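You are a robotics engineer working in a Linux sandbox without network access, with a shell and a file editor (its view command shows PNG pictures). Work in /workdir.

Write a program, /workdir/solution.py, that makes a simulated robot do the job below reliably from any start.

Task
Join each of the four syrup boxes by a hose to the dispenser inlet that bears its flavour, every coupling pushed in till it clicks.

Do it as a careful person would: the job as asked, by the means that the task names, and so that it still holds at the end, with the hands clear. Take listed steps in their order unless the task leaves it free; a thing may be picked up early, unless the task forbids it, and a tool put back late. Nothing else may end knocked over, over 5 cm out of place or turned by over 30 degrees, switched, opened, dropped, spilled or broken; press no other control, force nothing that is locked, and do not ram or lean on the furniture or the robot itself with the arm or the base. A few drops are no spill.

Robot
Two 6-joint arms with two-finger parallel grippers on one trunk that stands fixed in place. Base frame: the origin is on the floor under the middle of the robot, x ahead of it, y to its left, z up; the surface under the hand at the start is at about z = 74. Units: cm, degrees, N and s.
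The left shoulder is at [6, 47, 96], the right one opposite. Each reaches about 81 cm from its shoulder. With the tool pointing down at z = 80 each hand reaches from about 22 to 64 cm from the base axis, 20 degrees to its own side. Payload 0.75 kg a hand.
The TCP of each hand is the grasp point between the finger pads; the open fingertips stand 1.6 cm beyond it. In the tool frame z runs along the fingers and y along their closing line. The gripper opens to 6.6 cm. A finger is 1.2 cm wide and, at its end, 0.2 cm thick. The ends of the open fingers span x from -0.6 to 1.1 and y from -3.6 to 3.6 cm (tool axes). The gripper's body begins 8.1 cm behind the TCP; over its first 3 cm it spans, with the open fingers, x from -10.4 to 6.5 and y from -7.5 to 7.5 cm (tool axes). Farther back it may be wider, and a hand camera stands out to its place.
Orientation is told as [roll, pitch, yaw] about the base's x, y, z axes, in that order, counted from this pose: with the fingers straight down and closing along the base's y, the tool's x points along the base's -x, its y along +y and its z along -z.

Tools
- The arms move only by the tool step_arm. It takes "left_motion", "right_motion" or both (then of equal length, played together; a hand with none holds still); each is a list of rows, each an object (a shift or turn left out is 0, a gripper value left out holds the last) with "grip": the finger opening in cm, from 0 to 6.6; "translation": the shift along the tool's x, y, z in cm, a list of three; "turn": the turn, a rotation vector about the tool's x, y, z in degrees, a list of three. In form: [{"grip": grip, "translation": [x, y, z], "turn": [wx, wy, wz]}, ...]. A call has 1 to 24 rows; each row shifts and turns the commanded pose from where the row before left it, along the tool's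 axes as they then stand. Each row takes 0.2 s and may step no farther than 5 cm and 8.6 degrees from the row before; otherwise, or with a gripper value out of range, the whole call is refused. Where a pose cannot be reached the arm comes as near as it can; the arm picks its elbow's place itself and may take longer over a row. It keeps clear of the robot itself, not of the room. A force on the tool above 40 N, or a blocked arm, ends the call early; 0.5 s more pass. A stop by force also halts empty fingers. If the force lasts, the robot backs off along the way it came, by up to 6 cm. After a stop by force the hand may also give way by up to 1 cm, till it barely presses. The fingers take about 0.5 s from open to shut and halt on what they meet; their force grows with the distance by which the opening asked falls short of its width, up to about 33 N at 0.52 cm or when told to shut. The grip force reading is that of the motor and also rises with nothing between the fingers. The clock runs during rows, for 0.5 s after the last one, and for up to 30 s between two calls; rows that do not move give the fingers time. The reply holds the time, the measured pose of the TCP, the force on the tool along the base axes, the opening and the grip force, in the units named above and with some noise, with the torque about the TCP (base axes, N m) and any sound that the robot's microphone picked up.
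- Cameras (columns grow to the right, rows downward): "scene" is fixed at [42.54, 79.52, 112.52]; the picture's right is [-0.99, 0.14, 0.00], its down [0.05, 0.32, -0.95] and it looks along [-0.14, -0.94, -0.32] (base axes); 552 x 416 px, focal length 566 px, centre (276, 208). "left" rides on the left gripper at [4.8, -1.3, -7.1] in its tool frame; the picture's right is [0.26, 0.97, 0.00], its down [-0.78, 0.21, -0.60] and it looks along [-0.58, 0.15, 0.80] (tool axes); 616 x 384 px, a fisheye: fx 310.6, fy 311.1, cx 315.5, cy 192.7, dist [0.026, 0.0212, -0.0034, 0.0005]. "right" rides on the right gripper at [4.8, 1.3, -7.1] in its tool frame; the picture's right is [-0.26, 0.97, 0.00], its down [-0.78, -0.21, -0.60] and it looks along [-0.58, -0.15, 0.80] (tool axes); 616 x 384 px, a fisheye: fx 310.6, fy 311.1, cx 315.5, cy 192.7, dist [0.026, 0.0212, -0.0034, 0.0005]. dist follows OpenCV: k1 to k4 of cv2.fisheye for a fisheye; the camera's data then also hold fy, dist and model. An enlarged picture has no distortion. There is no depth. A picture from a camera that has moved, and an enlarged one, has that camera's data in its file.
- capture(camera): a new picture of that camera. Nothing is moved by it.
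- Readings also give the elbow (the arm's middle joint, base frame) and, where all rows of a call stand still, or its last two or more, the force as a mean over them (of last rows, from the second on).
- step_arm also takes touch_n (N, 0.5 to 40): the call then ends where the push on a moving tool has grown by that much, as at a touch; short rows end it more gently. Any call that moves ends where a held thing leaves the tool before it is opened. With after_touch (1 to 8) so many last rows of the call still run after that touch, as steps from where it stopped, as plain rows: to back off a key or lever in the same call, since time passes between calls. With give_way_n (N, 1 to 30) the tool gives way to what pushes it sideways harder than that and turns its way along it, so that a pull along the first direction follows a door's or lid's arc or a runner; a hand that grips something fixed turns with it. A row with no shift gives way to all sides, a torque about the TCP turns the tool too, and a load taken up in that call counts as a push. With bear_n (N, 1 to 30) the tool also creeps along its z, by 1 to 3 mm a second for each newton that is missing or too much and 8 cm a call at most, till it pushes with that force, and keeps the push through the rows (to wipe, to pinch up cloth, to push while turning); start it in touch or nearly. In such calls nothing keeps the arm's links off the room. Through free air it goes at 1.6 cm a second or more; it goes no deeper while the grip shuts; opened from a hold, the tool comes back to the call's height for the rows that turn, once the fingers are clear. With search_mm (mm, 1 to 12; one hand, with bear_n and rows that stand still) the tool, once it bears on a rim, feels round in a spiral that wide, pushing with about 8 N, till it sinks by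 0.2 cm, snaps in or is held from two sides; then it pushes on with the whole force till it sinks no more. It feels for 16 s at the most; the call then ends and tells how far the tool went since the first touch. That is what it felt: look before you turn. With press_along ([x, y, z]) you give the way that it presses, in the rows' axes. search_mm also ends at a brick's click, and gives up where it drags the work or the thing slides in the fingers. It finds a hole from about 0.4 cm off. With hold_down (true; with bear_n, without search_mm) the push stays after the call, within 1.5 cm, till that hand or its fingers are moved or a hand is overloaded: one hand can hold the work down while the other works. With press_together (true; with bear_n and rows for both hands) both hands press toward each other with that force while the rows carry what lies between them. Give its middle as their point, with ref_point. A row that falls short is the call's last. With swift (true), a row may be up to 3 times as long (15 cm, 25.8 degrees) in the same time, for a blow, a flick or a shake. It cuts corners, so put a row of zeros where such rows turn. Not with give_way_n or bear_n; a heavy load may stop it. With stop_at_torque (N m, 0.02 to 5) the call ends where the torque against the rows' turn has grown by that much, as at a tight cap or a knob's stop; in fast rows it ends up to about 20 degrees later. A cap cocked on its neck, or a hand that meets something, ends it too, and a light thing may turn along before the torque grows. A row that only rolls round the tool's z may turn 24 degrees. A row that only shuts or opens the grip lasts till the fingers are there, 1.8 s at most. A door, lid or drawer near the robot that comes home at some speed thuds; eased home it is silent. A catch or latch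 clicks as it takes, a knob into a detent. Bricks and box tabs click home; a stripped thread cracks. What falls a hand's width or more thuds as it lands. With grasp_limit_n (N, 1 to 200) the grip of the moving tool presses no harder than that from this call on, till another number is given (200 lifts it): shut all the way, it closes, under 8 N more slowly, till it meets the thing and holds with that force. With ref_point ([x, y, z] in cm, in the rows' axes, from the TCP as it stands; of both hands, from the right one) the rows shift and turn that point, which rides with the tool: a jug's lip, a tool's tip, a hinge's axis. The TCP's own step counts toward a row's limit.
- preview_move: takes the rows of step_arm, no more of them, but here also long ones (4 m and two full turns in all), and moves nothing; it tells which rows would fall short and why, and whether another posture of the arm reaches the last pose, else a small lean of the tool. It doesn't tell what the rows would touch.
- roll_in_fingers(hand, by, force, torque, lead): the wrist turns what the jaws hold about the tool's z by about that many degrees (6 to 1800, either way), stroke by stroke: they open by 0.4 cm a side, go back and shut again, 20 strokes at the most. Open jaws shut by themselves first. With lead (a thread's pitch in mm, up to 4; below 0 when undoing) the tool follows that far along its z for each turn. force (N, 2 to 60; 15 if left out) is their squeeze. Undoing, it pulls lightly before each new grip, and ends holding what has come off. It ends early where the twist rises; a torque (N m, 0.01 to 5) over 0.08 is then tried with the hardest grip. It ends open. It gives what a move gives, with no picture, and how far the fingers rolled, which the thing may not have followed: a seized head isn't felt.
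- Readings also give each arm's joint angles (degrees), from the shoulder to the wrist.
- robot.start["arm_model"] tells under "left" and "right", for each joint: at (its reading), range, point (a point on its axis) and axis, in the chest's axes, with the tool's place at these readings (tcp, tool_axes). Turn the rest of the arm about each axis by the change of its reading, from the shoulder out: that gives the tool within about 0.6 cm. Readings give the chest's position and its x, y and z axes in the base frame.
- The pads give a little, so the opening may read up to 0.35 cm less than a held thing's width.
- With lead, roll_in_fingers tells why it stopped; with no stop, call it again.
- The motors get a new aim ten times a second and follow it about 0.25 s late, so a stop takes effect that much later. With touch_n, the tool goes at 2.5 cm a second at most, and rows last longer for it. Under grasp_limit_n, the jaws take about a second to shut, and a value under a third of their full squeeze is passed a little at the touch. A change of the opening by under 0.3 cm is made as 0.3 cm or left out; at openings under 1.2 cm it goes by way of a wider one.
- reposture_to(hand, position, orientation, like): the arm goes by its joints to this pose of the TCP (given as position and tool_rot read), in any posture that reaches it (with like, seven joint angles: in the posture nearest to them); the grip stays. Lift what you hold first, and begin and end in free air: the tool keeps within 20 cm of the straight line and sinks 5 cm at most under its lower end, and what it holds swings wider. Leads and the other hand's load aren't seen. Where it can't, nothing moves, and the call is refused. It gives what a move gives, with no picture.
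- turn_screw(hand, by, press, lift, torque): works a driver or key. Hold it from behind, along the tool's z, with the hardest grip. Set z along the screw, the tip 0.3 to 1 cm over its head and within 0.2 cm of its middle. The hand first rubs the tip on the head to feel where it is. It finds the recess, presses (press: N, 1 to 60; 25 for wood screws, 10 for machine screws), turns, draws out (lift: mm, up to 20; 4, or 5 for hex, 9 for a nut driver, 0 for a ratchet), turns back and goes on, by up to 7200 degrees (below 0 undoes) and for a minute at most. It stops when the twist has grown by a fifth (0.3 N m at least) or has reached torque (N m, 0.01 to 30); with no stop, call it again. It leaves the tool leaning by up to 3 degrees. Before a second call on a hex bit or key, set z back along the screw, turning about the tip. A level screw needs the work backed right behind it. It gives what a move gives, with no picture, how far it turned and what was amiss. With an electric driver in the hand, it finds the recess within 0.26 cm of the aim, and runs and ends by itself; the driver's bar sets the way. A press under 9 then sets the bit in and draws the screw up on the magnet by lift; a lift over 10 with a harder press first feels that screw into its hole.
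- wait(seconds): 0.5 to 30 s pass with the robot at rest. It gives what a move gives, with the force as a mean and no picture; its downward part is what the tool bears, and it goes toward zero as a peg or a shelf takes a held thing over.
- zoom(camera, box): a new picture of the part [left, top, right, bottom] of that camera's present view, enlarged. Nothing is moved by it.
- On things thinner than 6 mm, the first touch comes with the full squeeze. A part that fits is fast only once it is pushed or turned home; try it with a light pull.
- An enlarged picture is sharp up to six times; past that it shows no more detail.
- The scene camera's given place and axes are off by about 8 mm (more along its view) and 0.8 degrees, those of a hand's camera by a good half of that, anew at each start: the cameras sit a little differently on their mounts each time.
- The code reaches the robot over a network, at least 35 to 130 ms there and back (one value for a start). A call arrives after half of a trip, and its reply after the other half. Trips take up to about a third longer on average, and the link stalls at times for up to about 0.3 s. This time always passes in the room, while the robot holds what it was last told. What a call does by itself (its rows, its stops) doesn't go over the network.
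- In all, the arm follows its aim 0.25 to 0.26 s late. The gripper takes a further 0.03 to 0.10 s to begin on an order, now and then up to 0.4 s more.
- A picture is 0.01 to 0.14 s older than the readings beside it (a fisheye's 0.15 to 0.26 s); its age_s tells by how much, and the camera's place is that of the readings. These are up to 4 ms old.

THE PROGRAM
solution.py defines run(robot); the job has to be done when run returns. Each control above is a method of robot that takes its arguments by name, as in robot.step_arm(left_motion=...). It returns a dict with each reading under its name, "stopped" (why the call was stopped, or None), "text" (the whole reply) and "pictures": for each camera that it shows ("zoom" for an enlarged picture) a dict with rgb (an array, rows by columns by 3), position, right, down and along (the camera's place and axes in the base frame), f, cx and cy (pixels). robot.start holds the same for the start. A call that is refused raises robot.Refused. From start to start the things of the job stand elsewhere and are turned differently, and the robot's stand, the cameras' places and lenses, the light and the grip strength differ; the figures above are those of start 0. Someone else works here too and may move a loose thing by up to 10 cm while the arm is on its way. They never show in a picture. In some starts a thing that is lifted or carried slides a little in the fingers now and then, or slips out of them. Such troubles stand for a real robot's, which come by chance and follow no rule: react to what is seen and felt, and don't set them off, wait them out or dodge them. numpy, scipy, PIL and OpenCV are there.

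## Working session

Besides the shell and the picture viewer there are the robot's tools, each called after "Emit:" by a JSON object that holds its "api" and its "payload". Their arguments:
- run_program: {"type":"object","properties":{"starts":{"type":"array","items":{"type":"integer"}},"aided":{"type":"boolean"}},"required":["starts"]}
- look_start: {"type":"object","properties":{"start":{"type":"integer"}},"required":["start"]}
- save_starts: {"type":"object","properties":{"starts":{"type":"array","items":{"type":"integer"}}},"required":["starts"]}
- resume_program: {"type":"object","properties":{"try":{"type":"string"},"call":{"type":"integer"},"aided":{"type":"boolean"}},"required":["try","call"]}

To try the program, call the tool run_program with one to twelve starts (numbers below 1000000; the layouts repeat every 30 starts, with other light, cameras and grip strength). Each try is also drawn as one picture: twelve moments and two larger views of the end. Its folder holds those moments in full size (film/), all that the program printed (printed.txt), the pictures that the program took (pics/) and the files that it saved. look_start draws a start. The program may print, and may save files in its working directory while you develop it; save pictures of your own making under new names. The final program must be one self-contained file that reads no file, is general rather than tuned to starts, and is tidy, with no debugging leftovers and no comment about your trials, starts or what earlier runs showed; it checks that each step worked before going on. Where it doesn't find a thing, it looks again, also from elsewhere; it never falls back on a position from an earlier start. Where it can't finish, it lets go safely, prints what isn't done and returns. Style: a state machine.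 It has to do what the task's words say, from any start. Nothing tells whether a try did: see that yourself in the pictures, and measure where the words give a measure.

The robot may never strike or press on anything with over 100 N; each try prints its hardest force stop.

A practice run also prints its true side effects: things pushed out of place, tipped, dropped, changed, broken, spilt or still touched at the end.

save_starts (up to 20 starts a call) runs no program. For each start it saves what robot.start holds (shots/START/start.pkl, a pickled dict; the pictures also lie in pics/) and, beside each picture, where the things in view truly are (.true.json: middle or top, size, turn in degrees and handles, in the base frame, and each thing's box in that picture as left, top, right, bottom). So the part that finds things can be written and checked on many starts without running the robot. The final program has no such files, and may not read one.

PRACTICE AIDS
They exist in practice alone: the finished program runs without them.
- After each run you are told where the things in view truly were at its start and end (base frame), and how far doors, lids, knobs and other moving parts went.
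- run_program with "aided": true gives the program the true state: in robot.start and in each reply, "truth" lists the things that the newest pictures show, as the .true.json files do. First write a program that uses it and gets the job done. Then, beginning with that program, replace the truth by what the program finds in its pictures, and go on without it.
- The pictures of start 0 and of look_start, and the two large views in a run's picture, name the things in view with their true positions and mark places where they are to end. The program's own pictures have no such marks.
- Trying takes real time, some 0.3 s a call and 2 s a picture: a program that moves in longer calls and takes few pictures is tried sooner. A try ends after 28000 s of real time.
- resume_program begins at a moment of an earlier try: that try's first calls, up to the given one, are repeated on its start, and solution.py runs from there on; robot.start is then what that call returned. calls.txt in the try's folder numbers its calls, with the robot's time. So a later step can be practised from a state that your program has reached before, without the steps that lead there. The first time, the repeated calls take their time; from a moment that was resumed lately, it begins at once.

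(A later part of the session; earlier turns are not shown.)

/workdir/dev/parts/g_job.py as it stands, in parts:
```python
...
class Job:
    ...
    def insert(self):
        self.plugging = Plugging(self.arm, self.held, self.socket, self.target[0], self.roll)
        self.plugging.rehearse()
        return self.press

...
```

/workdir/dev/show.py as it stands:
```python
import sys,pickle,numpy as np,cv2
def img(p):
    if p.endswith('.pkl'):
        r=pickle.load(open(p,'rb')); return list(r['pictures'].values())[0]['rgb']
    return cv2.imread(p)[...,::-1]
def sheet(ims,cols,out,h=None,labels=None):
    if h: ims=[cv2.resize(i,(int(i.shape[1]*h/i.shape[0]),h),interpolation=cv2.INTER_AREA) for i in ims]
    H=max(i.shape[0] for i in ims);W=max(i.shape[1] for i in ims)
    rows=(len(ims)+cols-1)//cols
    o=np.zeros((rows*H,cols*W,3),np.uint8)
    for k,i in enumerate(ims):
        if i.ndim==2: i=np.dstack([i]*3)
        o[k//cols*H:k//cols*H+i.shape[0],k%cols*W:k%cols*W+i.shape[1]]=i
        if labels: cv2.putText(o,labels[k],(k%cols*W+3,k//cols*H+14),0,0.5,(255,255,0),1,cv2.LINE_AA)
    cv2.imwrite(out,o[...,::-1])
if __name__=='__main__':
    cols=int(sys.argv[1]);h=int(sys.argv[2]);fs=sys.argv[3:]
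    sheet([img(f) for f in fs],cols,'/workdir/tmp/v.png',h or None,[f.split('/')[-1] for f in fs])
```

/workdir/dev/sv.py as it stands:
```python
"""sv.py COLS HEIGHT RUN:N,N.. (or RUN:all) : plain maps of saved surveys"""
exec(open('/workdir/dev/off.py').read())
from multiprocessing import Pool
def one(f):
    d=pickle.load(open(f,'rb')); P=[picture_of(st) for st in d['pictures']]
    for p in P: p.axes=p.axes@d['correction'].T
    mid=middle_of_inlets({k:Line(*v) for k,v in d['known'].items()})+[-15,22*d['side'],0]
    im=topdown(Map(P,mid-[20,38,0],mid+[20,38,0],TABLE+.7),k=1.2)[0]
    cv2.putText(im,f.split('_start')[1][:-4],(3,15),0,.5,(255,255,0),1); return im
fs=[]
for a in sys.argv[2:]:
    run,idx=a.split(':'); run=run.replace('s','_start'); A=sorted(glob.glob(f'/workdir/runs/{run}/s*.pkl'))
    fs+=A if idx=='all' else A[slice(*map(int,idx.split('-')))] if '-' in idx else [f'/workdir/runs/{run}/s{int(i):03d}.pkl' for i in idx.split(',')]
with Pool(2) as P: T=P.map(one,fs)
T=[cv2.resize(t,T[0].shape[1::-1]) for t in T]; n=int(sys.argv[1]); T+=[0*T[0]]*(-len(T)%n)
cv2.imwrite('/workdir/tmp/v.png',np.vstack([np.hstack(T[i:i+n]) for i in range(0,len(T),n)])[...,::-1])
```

Emit:
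{"api": "run_program", "payload": {"starts": [3,9,13,16,19,20,23], "aided": true}}

```text
start 3: the program ran to its end; ended at 560 s after 481 calls; force stops 0; side effects: none; picture: runs/050_start3/film.png
truly, at the start (base frame, cm): syrup hose middle [31.1, 27.1, 75.0]; hose coupling middle [29.2, 11.9, 75.0], turned -171.0 degrees; hose coupling middle [35.4, 11.8, 74.9], turned -166.0 degrees; syrup hose middle [38.1, 25.9, 75.4]; hose coupling middle [49.8, 15.9, 74.9], turned 44.0 degrees; hose coupling middle [53.1, 20.9, 75.0], turned 53.0 degrees; syrup hose middle [46.1, -28.8, 74.5]; hose coupling middle [33.9, -18.2, 74.9], turned -144.0 degrees; hose coupling middle [39.0, -14.3, 74.9], turned -143.0 degrees; syrup hose middle [52.0, -28.3, 77.9]; hose coupling middle [45.8, -14.8, 74.9], turned 15.0 degrees; hose coupling middle [52.0, -13.1, 74.9], turned 13.0 degrees; drip mat middle [44.1, -3.4, 74.2], turned -88.0 degrees; grape syrup box middle [66.3, 14.1, 79.7], turned -90.0 degrees; mint syrup box middle [67.1, -23.7, 79.7], turned -89.0 degrees; syrup dispenser middle [67.9, -5.0, 89.0], turned -90.0 degrees
truly, at the end (base frame, cm): syrup hose middle [41.4, 24.7, 74.5]; hose coupling middle [31.1, 12.3, 74.9], turned 153.0 degrees; hose coupling middle [36.1, 9.6, 74.9], turned -31.0 degrees; syrup hose middle [44.6, 45.1, 74.7]; hose coupling middle [52.5, 26.2, 74.9], turned 9.0 degrees; hose coupling middle [25.2, 39.4, 73.6], turned 36.0 degrees; syrup hose middle [40.2, -49.5, 74.6]; hose coupling middle [45.0, -34.2, 74.9], turned 176.0 degrees; hose coupling middle [40.3, -33.6, 74.9], turned 168.0 degrees; syrup hose middle [50.7, -26.8, 76.7]; hose coupling middle [42.5, -12.6, 74.9], turned -161.0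 degrees; hose coupling middle [51.8, -12.1, 74.9], turned 18.0 degrees; mint syrup box middle [67.1, -23.7, 79.7], turned -89.0 degrees; drip mat middle [44.1, -3.4, 74.2], turned -88.0 degrees; peach syrup box middle [65.3, -40.5, 79.7], turned -96.0 degrees; syrup dispenser middle [67.9, -5.0, 89.0], turned -90.0 degrees

start 9: the program ran to its end; ended at 373 s after 320 calls; force stops 0; side effects: none; picture: runs/050_start9/film.png
truly, at the start (base frame, cm): syrup hose middle [28.7, 26.2, 74.5]; hose coupling middle [28.5, 10.1, 74.9], turned -171.0 degrees; hose coupling middle [34.8, 11.2, 74.9], turned -173.0 degrees; syrup hose middle [40.7, 27.3, 74.5]; hose coupling middle [39.5, 11.2, 74.9], turned -174.0 degrees; hose coupling middle [45.9, 12.0, 74.9], turned -176.0 degrees; syrup hose middle [38.5, -35.6, 74.6]; hose coupling middle [38.3, -19.8, 75.0], turned -121.0 degrees; hose coupling middle [44.2, -20.2, 75.0], turned -114.0 degrees; syrup hose middle [41.0, -25.5, 74.6]; hose coupling middle [31.8, -12.2, 74.9], turned -155.0 degrees; hose coupling middle [37.8, -9.7, 74.9], turned -159.0 degrees; drip mat middle [41.3, 1.4, 74.2], turned -87.0 degrees; grape syrup box middle [61.1, 20.1, 79.7], turned -87.0 degrees; mint syrup box middle [61.1, -20.2, 79.7], turned -89.0 degrees; syrup dispenser middle [62.9, 0.0, 89.0], turned -90.0 degrees
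truly, at the end (base frame, cm): syrup hose middle [28.7, 26.2, 74.5]; hose coupling middle [28.5, 10.1, 74.9], turned -171.0 degrees; hose coupling middle [34.8, 11.2, 74.9], turned -173.0 degrees; syrup hose middle [40.7, 27.3, 74.5]; hose coupling middle [39.5, 11.2, 74.9], turned -174.0 degrees; hose coupling middle [45.9, 12.0, 74.9], turned -176.0 degrees; syrup hose middle [38.8, -39.9, 74.5]; hose coupling middle [33.8, -25.3, 74.9], turned 5.0 degrees; hose coupling middle [36.9, -23.8, 74.9], turned -163.0 degrees; syrup hose middle [31.3, -27.2, 74.6]; hose coupling middle [32.6, -11.6, 74.9], turned 179.0 degrees; hose coupling middle [35.8, -12.4, 75.1], turned -167.0 degrees; grape syrup box middle [61.1, 20.1, 79.7], turned -87.0 degrees; drip mat middle [41.3, 1.4, 74.2], turned -87.0 degrees; lemon syrup box middle [62.9, 33.5, 79.7], turned -90.0 degrees; syrup dispenser middle [62.9, 0.0, 89.0], turned -90.0 degrees

start 13: the program ran to its end; ended at 450 s after 385 calls; force stops 0; side effects: none; picture: runs/050_start13/film.png
truly, at the start (base frame, cm): syrup hose middle [26.3, 17.8, 74.5]; hose coupling middle [23.9, 1.8, 74.9], turned -179.0 degrees; hose coupling middle [30.3, 2.1, 74.9], turned 180.0 degrees; syrup hose middle [38.6, 19.1, 74.5]; hose coupling middle [34.1, 3.6, 74.9], turned 174.0 degrees; hose coupling middle [40.5, 3.1, 74.9], turned 172.0 degrees; syrup hose middle [32.6, -40.4, 74.7]; hose coupling middle [24.1, -26.2, 74.9], turned 24.0 degrees; hose coupling middle [30.0, -25.1, 74.9], turned -50.0 degrees; syrup hose middle [40.0, -37.4, 74.7]; hose coupling middle [36.4, -22.4, 74.9], turned 177.0 degrees; hose coupling middle [42.7, -20.9, 74.9], turned -179.0 degrees; mint syrup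 box middle [57.9, -30.0, 79.7], turned -90.0 degrees; peach syrup box middle [54.7, -42.9, 79.7], turned -91.0 degrees; syrup dispenser middle [57.9, -10.0, 89.0], turned -90.0 degrees; drip mat middle [33.3, -10.0, 74.2], turned -81.0 degrees
truly, at the end (base frame, cm): syrup hose middle [26.3, 17.8, 74.5]; hose coupling middle [23.9, 1.8, 74.9], turned -179.0 degrees; hose coupling middle [30.3, 2.1, 74.9], turned 180.0 degrees; syrup hose middle [38.6, 19.1, 74.5]; hose coupling middle [34.1, 3.6, 74.9], turned 174.0 degrees; hose coupling middle [40.5, 3.1, 74.9], turned 172.0 degrees; syrup hose middle [31.1, -36.2, 74.7]; hose coupling middle [41.5, -25.7, 74.9], turned -50.0 degrees; hose coupling middle [35.4, -20.6, 74.9], turned -118.0 degrees; syrup hose middle [38.6, -55.7, 74.8]; hose coupling middle [39.9, -40.0, 74.9], turned -5.0 degrees; hose coupling middle [34.8, -40.7, 74.9], turned 7.0 degrees; mint syrup box middle [57.9, -30.0, 79.7], turned -90.0 degrees; peach syrup box middle [54.7, -42.9, 79.7], turned -91.0 degrees; syrup dispenser middle [57.9, -10.0, 89.0], turned -90.0 degrees; drip mat middle [33.2, -9.9, 74.2], turned -81.0 degrees

start 16: the program ran to its end; ended at 601 s after 540 calls; force stops 0; side effects: sl hose3 a on the floor; sl hose3 b on the floor; picture: runs/050_start16/film.png
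truly, at the start (base frame, cm): syrup hose middle [40.8, 33.4, 74.7]; hose coupling middle [34.3, 18.5, 74.9], turned 167.0 degrees; hose coupling middle [40.0, 17.4, 74.9], turned 167.0 degrees; syrup hose middle [47.1, 34.1, 74.6]; hose coupling middle [47.0, 17.9, 74.9], turned 8.0 degrees; hose coupling middle [53.1, 19.3, 74.9], turned 12.0 degrees; syrup hose middle [39.4, -25.8, 74.6]; hose coupling middle [33.2, -10.8, 74.9], turned 11.0 degrees; hose coupling middle [39.5, -9.8, 74.9], turned 13.0 degrees; syrup hose middle [46.1, -23.8, 74.7]; hose coupling middle [45.4, -8.1, 74.9], turned 171.0 degrees; hose coupling middle [50.8, -8.2, 74.9], turned 172.0 degrees; drip mat middle [42.8, 4.1, 74.2], turned -97.0 degrees; mint syrup box middle [65.4, -15.2, 79.7], turned -88.0 degrees; syrup dispenser middle [67.9, 5.0, 89.0], turned -90.0 degrees
truly, at the end (base frame, cm): syrup hose middle [35.7, 35.5, 74.5]; hose coupling middle [32.3, 19.8, 74.9], turned -2.0 degrees; hose coupling middle [35.6, 19.9, 74.9], turned -15.0 degrees; syrup hose middle [52.9, 48.3, 74.6]; hose coupling middle [45.8, 34.4, 75.1], turned -69.0 degrees; hose coupling middle [49.6, 33.1, 74.9], turned 173.0 degrees; syrup hose middle [10.0, -25.1, 0.5]; syrup hose middle [40.9, -40.9, 74.6]; hose coupling middle [50.5, -28.5, 74.9], turned 153.0 degrees; hose coupling middle [48.1, -26.6, 75.0], turned 158.0 degrees; lemon syrup box middle [65.9, 42.6, 79.7], turned -63.0 degrees; grape syrup box middle [67.9, 25.0, 79.7], turned -90.0 degrees; drip mat middle [42.7, 3.7, 74.2], turned -94.0 degrees; syrup dispenser middle [67.9, 5.0, 89.0], turned -90.0 degrees

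start 19: the program ran to its end; ended at 552 s after 451 calls; force stops 0; side effects: none; picture: runs/050_start19/film.png
truly, at the start (base frame, cm): syrup hose middle [31.4, 28.2, 74.5]; hose coupling middle [24.3, 13.8, 74.9], turned 162.0 degrees; hose coupling middle [30.5, 12.1, 74.9], turned 166.0 degrees; syrup hose middle [39.8, 26.3, 74.7]; hose coupling middle [36.4, 10.6, 74.9], turned -3.0 degrees; hose coupling middle [42.3, 10.5, 74.9], turned -3.0 degrees; syrup hose middle [25.0, -27.5, 74.5]; hose coupling middle [20.9, -11.9, 74.9], turned -177.0 degrees; hose coupling middle [27.2, -11.6, 74.9], turned -179.0 degrees; syrup hose middle [40.9, -29.7, 74.5]; hose coupling middle [34.1, -15.8, 74.9], turned -156.0 degrees; hose coupling middle [39.9, -13.1, 74.9], turned -158.0 degrees; mint syrup box middle [57.9, -20.0, 79.7], turned -90.0 degrees; peach syrup box middle [55.0, -33.6, 79.7], turned -87.0 degrees; syrup dispenser middle [57.9, 0.0, 89.0], turned -90.0 degrees; drip mat middle [35.1, 1.3, 74.2], turned -90.0 degrees
truly, at the end (base frame, cm): syrup hose middle [23.2, 28.1, 74.7]; hose coupling middle [36.4, 22.1, 74.9], turned 88.0 degrees; hose coupling middle [33.1, 15.4, 74.9], turned 14.0 degrees; syrup hose middle [42.3, 25.4, 74.5]; hose coupling middle [36.9, 9.8, 74.9], turned -16.0 degrees; hose coupling middle [43.8, 9.7, 74.9], turned 173.0 degrees; syrup hose middle [27.6, -25.4, 74.7]; hose coupling middle [33.7, -10.7, 74.9], turned 155.0 degrees; hose coupling middle [31.2, -10.6, 75.0], turned -80.0 degrees; syrup hose middle [36.8, -45.9, 74.5]; hose coupling middle [33.6, -30.2, 74.9], turned -167.0 degrees; hose coupling middle [39.2, -30.3, 74.9], turned -164.0 degrees; grape syrup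 box middle [57.9, 20.0, 79.7], turned -90.0 degrees; syrup dispenser middle [57.9, 0.0, 89.0], turned -90.0 degrees; drip mat middle [35.1, 1.3, 74.2], turned -90.0 degrees; lemon syrup box middle [55.9, 36.0, 79.7], turned -73.0 degrees

start 20: the program ran to its end; ended at 143 s after 125 calls; force stops 0; side effects: none; picture: runs/050_start20/film.png
truly, at the start (base frame, cm): syrup hose middle [29.5, 35.6, 75.0]; hose coupling middle [28.2, 20.6, 74.9], turned 3.0 degrees; hose coupling middle [32.1, 19.2, 75.0], turned -34.0 degrees; syrup hose middle [31.6, 34.0, 74.7]; hose coupling middle [38.7, 20.2, 74.9], turned 39.0 degrees; hose coupling middle [42.3, 22.0, 74.9], turned 31.0 degrees; syrup hose middle [33.2, -26.1, 74.5]; hose coupling middle [29.3, -10.5, 74.9], turned -178.0 degrees; hose coupling middle [35.7, -10.2, 74.9], turned -179.0 degrees; syrup hose middle [44.8, -22.0, 74.5]; hose coupling middle [41.1, -6.3, 74.9], turned -179.0 degrees; hose coupling middle [47.5, -6.1, 74.9], turned -180.0 degrees; drip mat middle [38.5, 4.7, 74.2], turned -82.0 degrees; mint syrup box middle [62.9, -15.0, 79.7], turned -90.0 degrees; peach syrup box middle [61.3, -31.4, 79.7], turned -104.0 degrees; syrup dispenser middle [62.9, 5.0, 89.0], turned -90.0 degrees
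truly, at the end (base frame, cm): syrup hose middle [38.5, 49.1, 74.5]; hose coupling middle [38.2, 34.2, 74.9], turned -162.0 degrees; hose coupling middle [41.2, 32.8, 74.9], turned -177.0 degrees; syrup hose middle [34.1, 34.6, 74.5]; hose coupling middle [41.0, 20.9, 74.9], turned -144.0 degrees; hose coupling middle [43.1, 21.1, 74.9], turned -152.0 degrees; syrup hose middle [33.2, -26.1, 74.5]; hose coupling middle [29.3, -10.5, 74.9], turned -178.0 degrees; hose coupling middle [35.7, -10.2, 74.9], turned -179.0 degrees; syrup hose middle [44.8, -22.0, 74.5]; hose coupling middle [41.1, -6.3, 74.9], turned -179.0 degrees; hose coupling middle [47.5, -6.1, 74.9], turned -180.0 degrees; grape syrup box middle [61.5, 25.0, 79.7], turned -93.0 degrees; drip mat middle [38.5, 4.7, 74.2], turned -82.0 degrees; syrup dispenser middle [62.9, 5.0, 89.0], turned -90.0 degrees; lemon syrup box middle [61.7, 42.0, 79.7], turned -75.0 degrees

start 23: the program ran to its end; ended at 140 s after 126 calls; force stops 0; side effects: sl hose3 a on the floor; sl hose3 b on the floor; picture: runs/050_start23/film.png
truly, at the start (base frame, cm): syrup hose middle [35.4, 34.8, 74.5]; hose coupling middle [33.8, 18.8, 74.9], turned -176.0 degrees; hose coupling middle [40.2, 19.4, 74.9], turned -178.0 degrees; syrup hose middle [50.6, 35.3, 74.5]; hose coupling middle [44.8, 20.3, 74.9], turned 169.0 degrees; hose coupling middle [51.1, 19.2, 74.9], turned 167.0 degrees; syrup hose middle [37.2, -23.0, 74.8]; hose coupling middle [30.4, -8.5, 74.9], turned 8.0 degrees; hose coupling middle [37.7, -6.5, 75.0], turned -108.0 degrees; syrup hose middle [39.1, -20.0, 74.8]; hose coupling middle [43.7, -4.7, 74.9], turned -26.0 degrees; hose coupling middle [48.7,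 -7.1, 74.9], turned -25.0 degrees; drip mat middle [42.7, 6.2, 74.2], turned -87.0 degrees; grape syrup box middle [67.9, 25.0, 79.7], turned -90.0 degrees; mint syrup box middle [67.9, -15.0, 79.7], turned -90.0 degrees; syrup dispenser middle [67.9, 5.0, 89.0], turned -90.0 degrees
truly, at the end (base frame, cm): syrup hose middle [35.4, 34.8, 74.5]; hose coupling middle [33.8, 18.8, 74.9], turned -176.0 degrees; hose coupling middle [40.2, 19.4, 74.9], turned -178.0 degrees; syrup hose middle [50.6, 35.3, 74.5]; hose coupling middle [44.8, 20.3, 74.9], turned 169.0 degrees; hose coupling middle [51.1, 19.2, 74.9], turned 167.0 degrees; syrup hose middle [17.0, -27.0, 0.6]; hose coupling middle [33.2, -32.9, 0.9], turned -108.0 degrees; hose coupling middle [31.6, -17.7, 1.0], turned -88.0 degrees; syrup hose middle [29.8, -42.2, 66.0]; hose coupling middle [28.1, -43.7, 42.0], turned -53.0 degrees; hose coupling middle [45.9, -29.7, 74.9], turned -55.0 degrees; drip mat middle [42.7, 6.2, 74.2], turned -87.0 degrees; grape syrup box middle [67.9, 25.0, 79.7], turned -90.0 degrees; lemon syrup box middle [67.6, 38.0, 79.7], turned -91.0 degrees; syrup dispenser middle [67.9, 5.0, 89.0], turned -90.0 degrees
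```

```bash
cd /workdir; export OMP_NUM_THREADS=1 OPENBLAS_NUM_THREADS=1; python3 dev/sum.py 050 | cut -c1-400; python3 dev/sv.py 5 050s16:all 050s23:0-2 050s19:all 050s13:all 050s9:0-4
```

```text
== 050_start13
 | mb m3 R TUG#4 | mb m4 R TUG#9 | mb m3 R TUG#14 | mb m4 R TUG#19 | mb m4 R
== 050_start16
 | mb m3 R TUG#3 !!draw_free hose caught #7 | mb m4 R TUG#8 | mb m1 R TUG#13 | mb m4 R TUG#18 | mb m3 R LOW | gb m1 L TUG#25 | gb m7 L TUG#30 | gb m10 L LOW
== 050_start19
 | mb m16 R TUG#3 | mb m10 R TUG#8 | mb m10 R | gb m4 L TUG#15 | gb m3 L TUG#20 | gb m11 L TUG#25 | gb m4 L
== 050_start20
 | gb m3 L TUG#4 | gb m4 L
== 050_start23
 | mb m4 R TUG#3 | mb m33 R shift WRONG#8 LOW
== 050_start3
 | gb m4 L TUG#3 | gb m14 L TUG#8 | gb m7 L TUG#13 | gb m12 L TUG#18 | gb m13 L | mb m0 R TUG#25 | mb m8 R shift WRONG#30
== 050_start9
 | mb m5 R TUG#3 | mb m0 R TUG#8 | mb m20 R TUG#13 | mb m9 R
```

View /workdir/tmp/v.png

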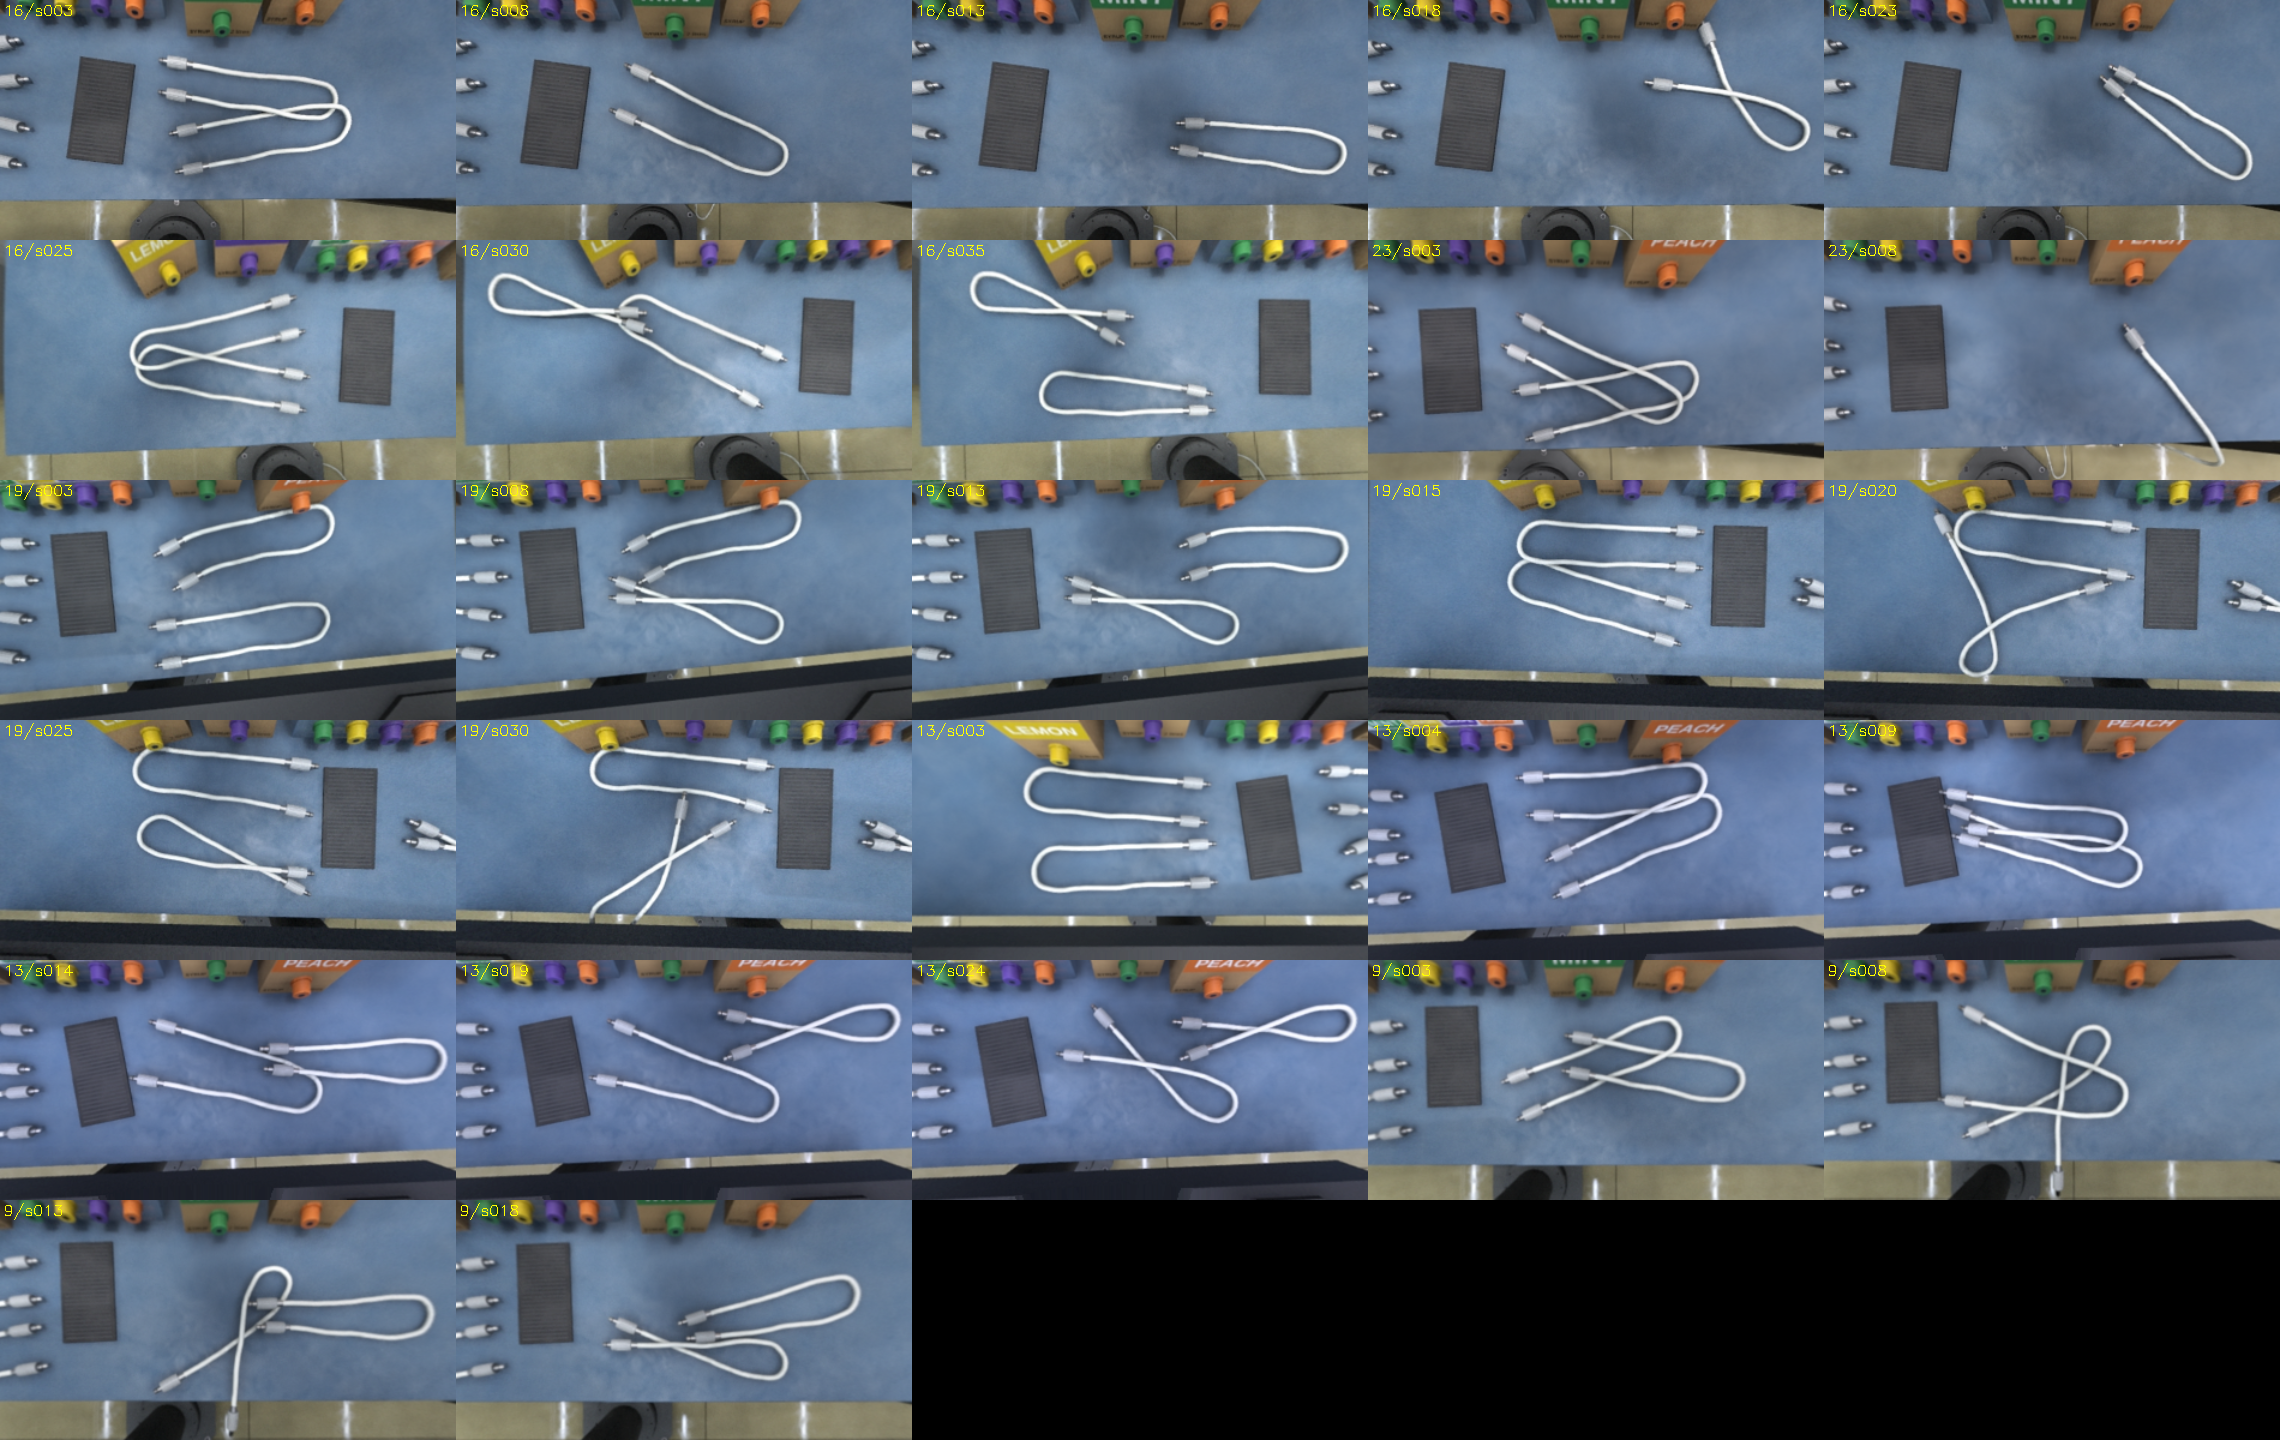

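```bash
cd /workdir; grep -A60 "squeeze.*#7" runs/050_start16/log.txt | awk '/down/{printf "%s/%s/%s ", $2,$3,$4}' | cut -c1-700; echo; grep -B3 -A70 "squeeze.*#7" runs/050_start23/log.txt | awk '/down/{printf "%s ", $3}' ; echo; grep "pair\|plan" runs/050_start23/log.txt | cut -c1-260; ls runs/050_start23/film; grep -n "^\[" runs/050_start23/log.txt | tr '\n' ' '; python3 - <<'E'
import glob,sys
sys.path.insert(0,'/workdir/dev')
from show import sheet,img
fs=sorted(glob.glob('/workdir/runs/050_start23/film/*'))[4:12]
sheet([img(f) for f in fs],4,'/workdir/tmp/v.png',300,[f.split('/')[-1] for f in fs])
E
```

```text
5.30/-5.20/0.70 5.10/-4.06/0.70 5.10/-5.22/0.70 5.50/-4.49/0.70 3.60/-2.90/0.70 3.50/-3.58/0.70 3.10/-3.87/0.70 3.60/-4.67/0.70 3.20/-4.97/0.70 3.70/-4.24/0.70 3.90/-4.53/0.70 3.40/-4.96/0.70 3.20/-4.58/0.70 2.90/-5.43/0.70 3.40/-5.17/0.70 3.00/-4.87/0.70 3.00/-5.69/0.70 2.90/-4.73/0.70 3.40/-5.23/0.70 3.50/-6.05/0.70 3.80/-5.78/0.70 3.40/-2.80/0.70 3.20/-5.77/0.70 3.10/-5.61/0.70 3.30/-5.09/0.70 3.40/-4.92/0.70 3.30/-4.74/0.70 3.10/-4.51/0.70 3.30/-4.02/0.70 3.40/-4.22/0.70 3.40/-3.84/0.70 3.10/-4.95/0.70 3.70/-5.49/0.70 3.30/-8.41/0.70 3.40/-9.87/0.70 3.20/-8.57/0.70 3.50/-8.73/0.70 3.70/-7.97/0.70 3.30/-7.43/0.70 3.40/-8.21/0.70 3.50/-6.99/0.70 3.20/-6.22/0.70 4.30/-2.14/0.70 3.60/-2.19/0

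0.14 -4.62 -4.74 -3.88 -4.69 -4.27 -3.44 -3.69 -5.24 -3.95 -4.36 -4.50 -3.81 -3.72 -3.66 -4.00 -5.15 -4.43 -3.60 -4.33 -3.84 -3.76 0.26 -1.50 -3.16 -2.29 -4.74 -3.80 -5.19 -4.17 -3.98 -4.74 -1.77 -1.70 -2.32 -1.41 -1.72 -1.75 -1.56 -2.65 -1.29 -1.73 -2.89 -2.38 -3.31 -2.34 -2.04 -2.17 -3.15 -2.66 -2.01 -2.51 right 
  pair 8 32 True False False [(np.int64(4), np.int64(7), np.False_), (np.int64(15), np.int64(37), np.True_), (np.int64(31), np.int64(28), np.True_), (np.int64(40), np.int64(18), np.False_)] #3
  pair 8 32 True False False [(np.int64(4), np.int64(7), np.False_), (np.int64(15), np.int64(37), np.True_), (np.int64(31), np.int64(28), np.True_), (np.int64(40), np.int64(18), np.False_)] #3
  plan 0.00 right L([ 40.23 -24.09  74.9 ] [-0.47 -0.88  0.  ]) Grasp(place=3.1, tilt=0, roll=0, opening=2.2, backward=False, on_hose=True, deeper=0) draw_free  #3
  pair 0 0 False True False [] #8
  pair 0 0 False True False [] #8
  plan 0.00 right L([28.95  6.66 74.9 ] [-1.  0.  0.]) Grasp(place=3.3, tilt=0, roll=10, opening=3.4, backward=False, on_hose=False, deeper=0) put_down  #8
  pair 0 0 True False False [] #10
00_0s.png
01_11s.png
02_23s.png
03_46s.png
04_57s.png
05_69s.png
06_75s.png
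07_86s.png
08_97s.png
09_109s.png
10_125s.png
11_140s.png
1:[0] find_the_sockets #0 4:[24] settle_the_order #2 5:[24] look #2 7:[33] choose #3 14:[33] go_to_coupling #4 17:[47] pick #6 28:[59] draw_free #7 81:[109] release #7 82:[112] look #7 84:[125] choose #8 91:[125] look #9 93:[140] choose #10 
```

View /workdir/tmp/v.png

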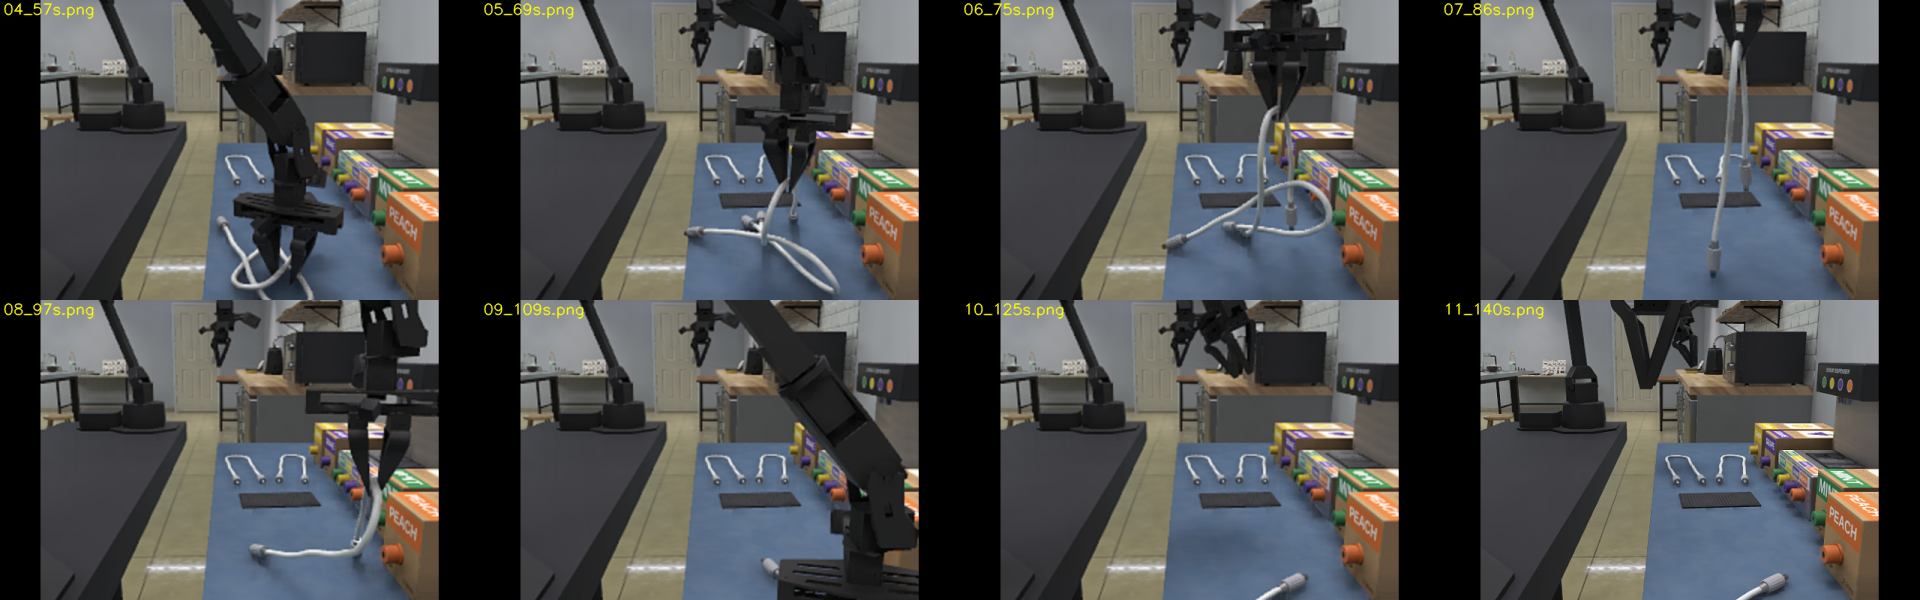

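```bash
cd /workdir; export OMP_NUM_THREADS=1 OPENBLAS_NUM_THREADS=1; for r in 048_start43 048_start50 048_start46 047_start34 048_start44; do echo $r $(grep -h "survey s" runs/$r/log.txt | awk '{print $2}' | tr -d s| head -16); done; python3 dev/sv.py 5 048s43:28,33,75,85,164 048s50:93,140,145,150,155 048s46:8,13,53,58,63 048s46:33,94,99,104,109
```

```text
048_start43 003 008 028 033 051 056 075 076 077 078 079 080 085 088 109 129
048_start50 003 008 064 069 074 093 114 119 140 145 150 155 160 180 199 221
048_start46 003 008 013 033 053 058 063 068 073 094 099 104 109 114 133 151
047_start34 003 008 028 050 055 060 065 070 075 097 102 107 126 149 171 197
048_start44 003 008 027 046 051 071 076 081 086 110 129 134 139 140 141 146multiprocessing.pool.RemoteTraceback: 
"""
Traceback (most recent call last):
  File "/workdir/dev/sv.py", line 5, in one
    d=pickle.load(open(f,'rb')); P=[picture_of(st) for st in d['pictures']]
                  ~~~~^^^^^^^^
FileNotFoundError: [Errno 2] No such file or directory: '/workdir/runs/048_start43/s164.pkl'
"""

The above exception was the direct cause of the following exception:

Traceback (most recent call last):
  File "/workdir/dev/sv.py", line 14, in <module>
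    with Pool(2) as P: T=P.map(one,fs)
                         ~~~~~^^^^^^^^
FileNotFoundError: [Errno 2] No such file or directory: '/workdir/runs/048_start43/s164.pkl'
```

```bash
cd /workdir; wc -l dev/parts/*; ls dev; ls | head -50
```

```text
   117 dev/parts/a_head.py
   271 dev/parts/b_vision.py
   172 dev/parts/c_arm.py
   301 dev/parts/d_map.py
   547 dev/parts/e_plan.py
   318 dev/parts/f_hand.py
   325 dev/parts/g_job.py
  2051 total
__pycache__
at.py
build.sh
cal0.py
dbg.py
ed.py
errs.py
ev.py
exp1.py
fit0.py
geo1.py
geo2.py
geo3.py
hs.py
kin.py
lg.sh
lib.py
maps.py
mkres.py
models0.py
oc.py
off.py
pairs.py
parts
parts_027
parts_029
parts_030
parts_037
parts_038
parts_039
parts_044
parts_045
parts_047
parts_048
res.py
seq.py
show.py
sim.py
sr.py
stiff.py
stiff2.py
stiff3.py
stiff4.py
sum.py
sv.py
tr.py
truecam.py
x1.py
x2.py
MUJOCO_LOG.TXT
dev
pics
runs
shots
solution.py
start0
tmp
```

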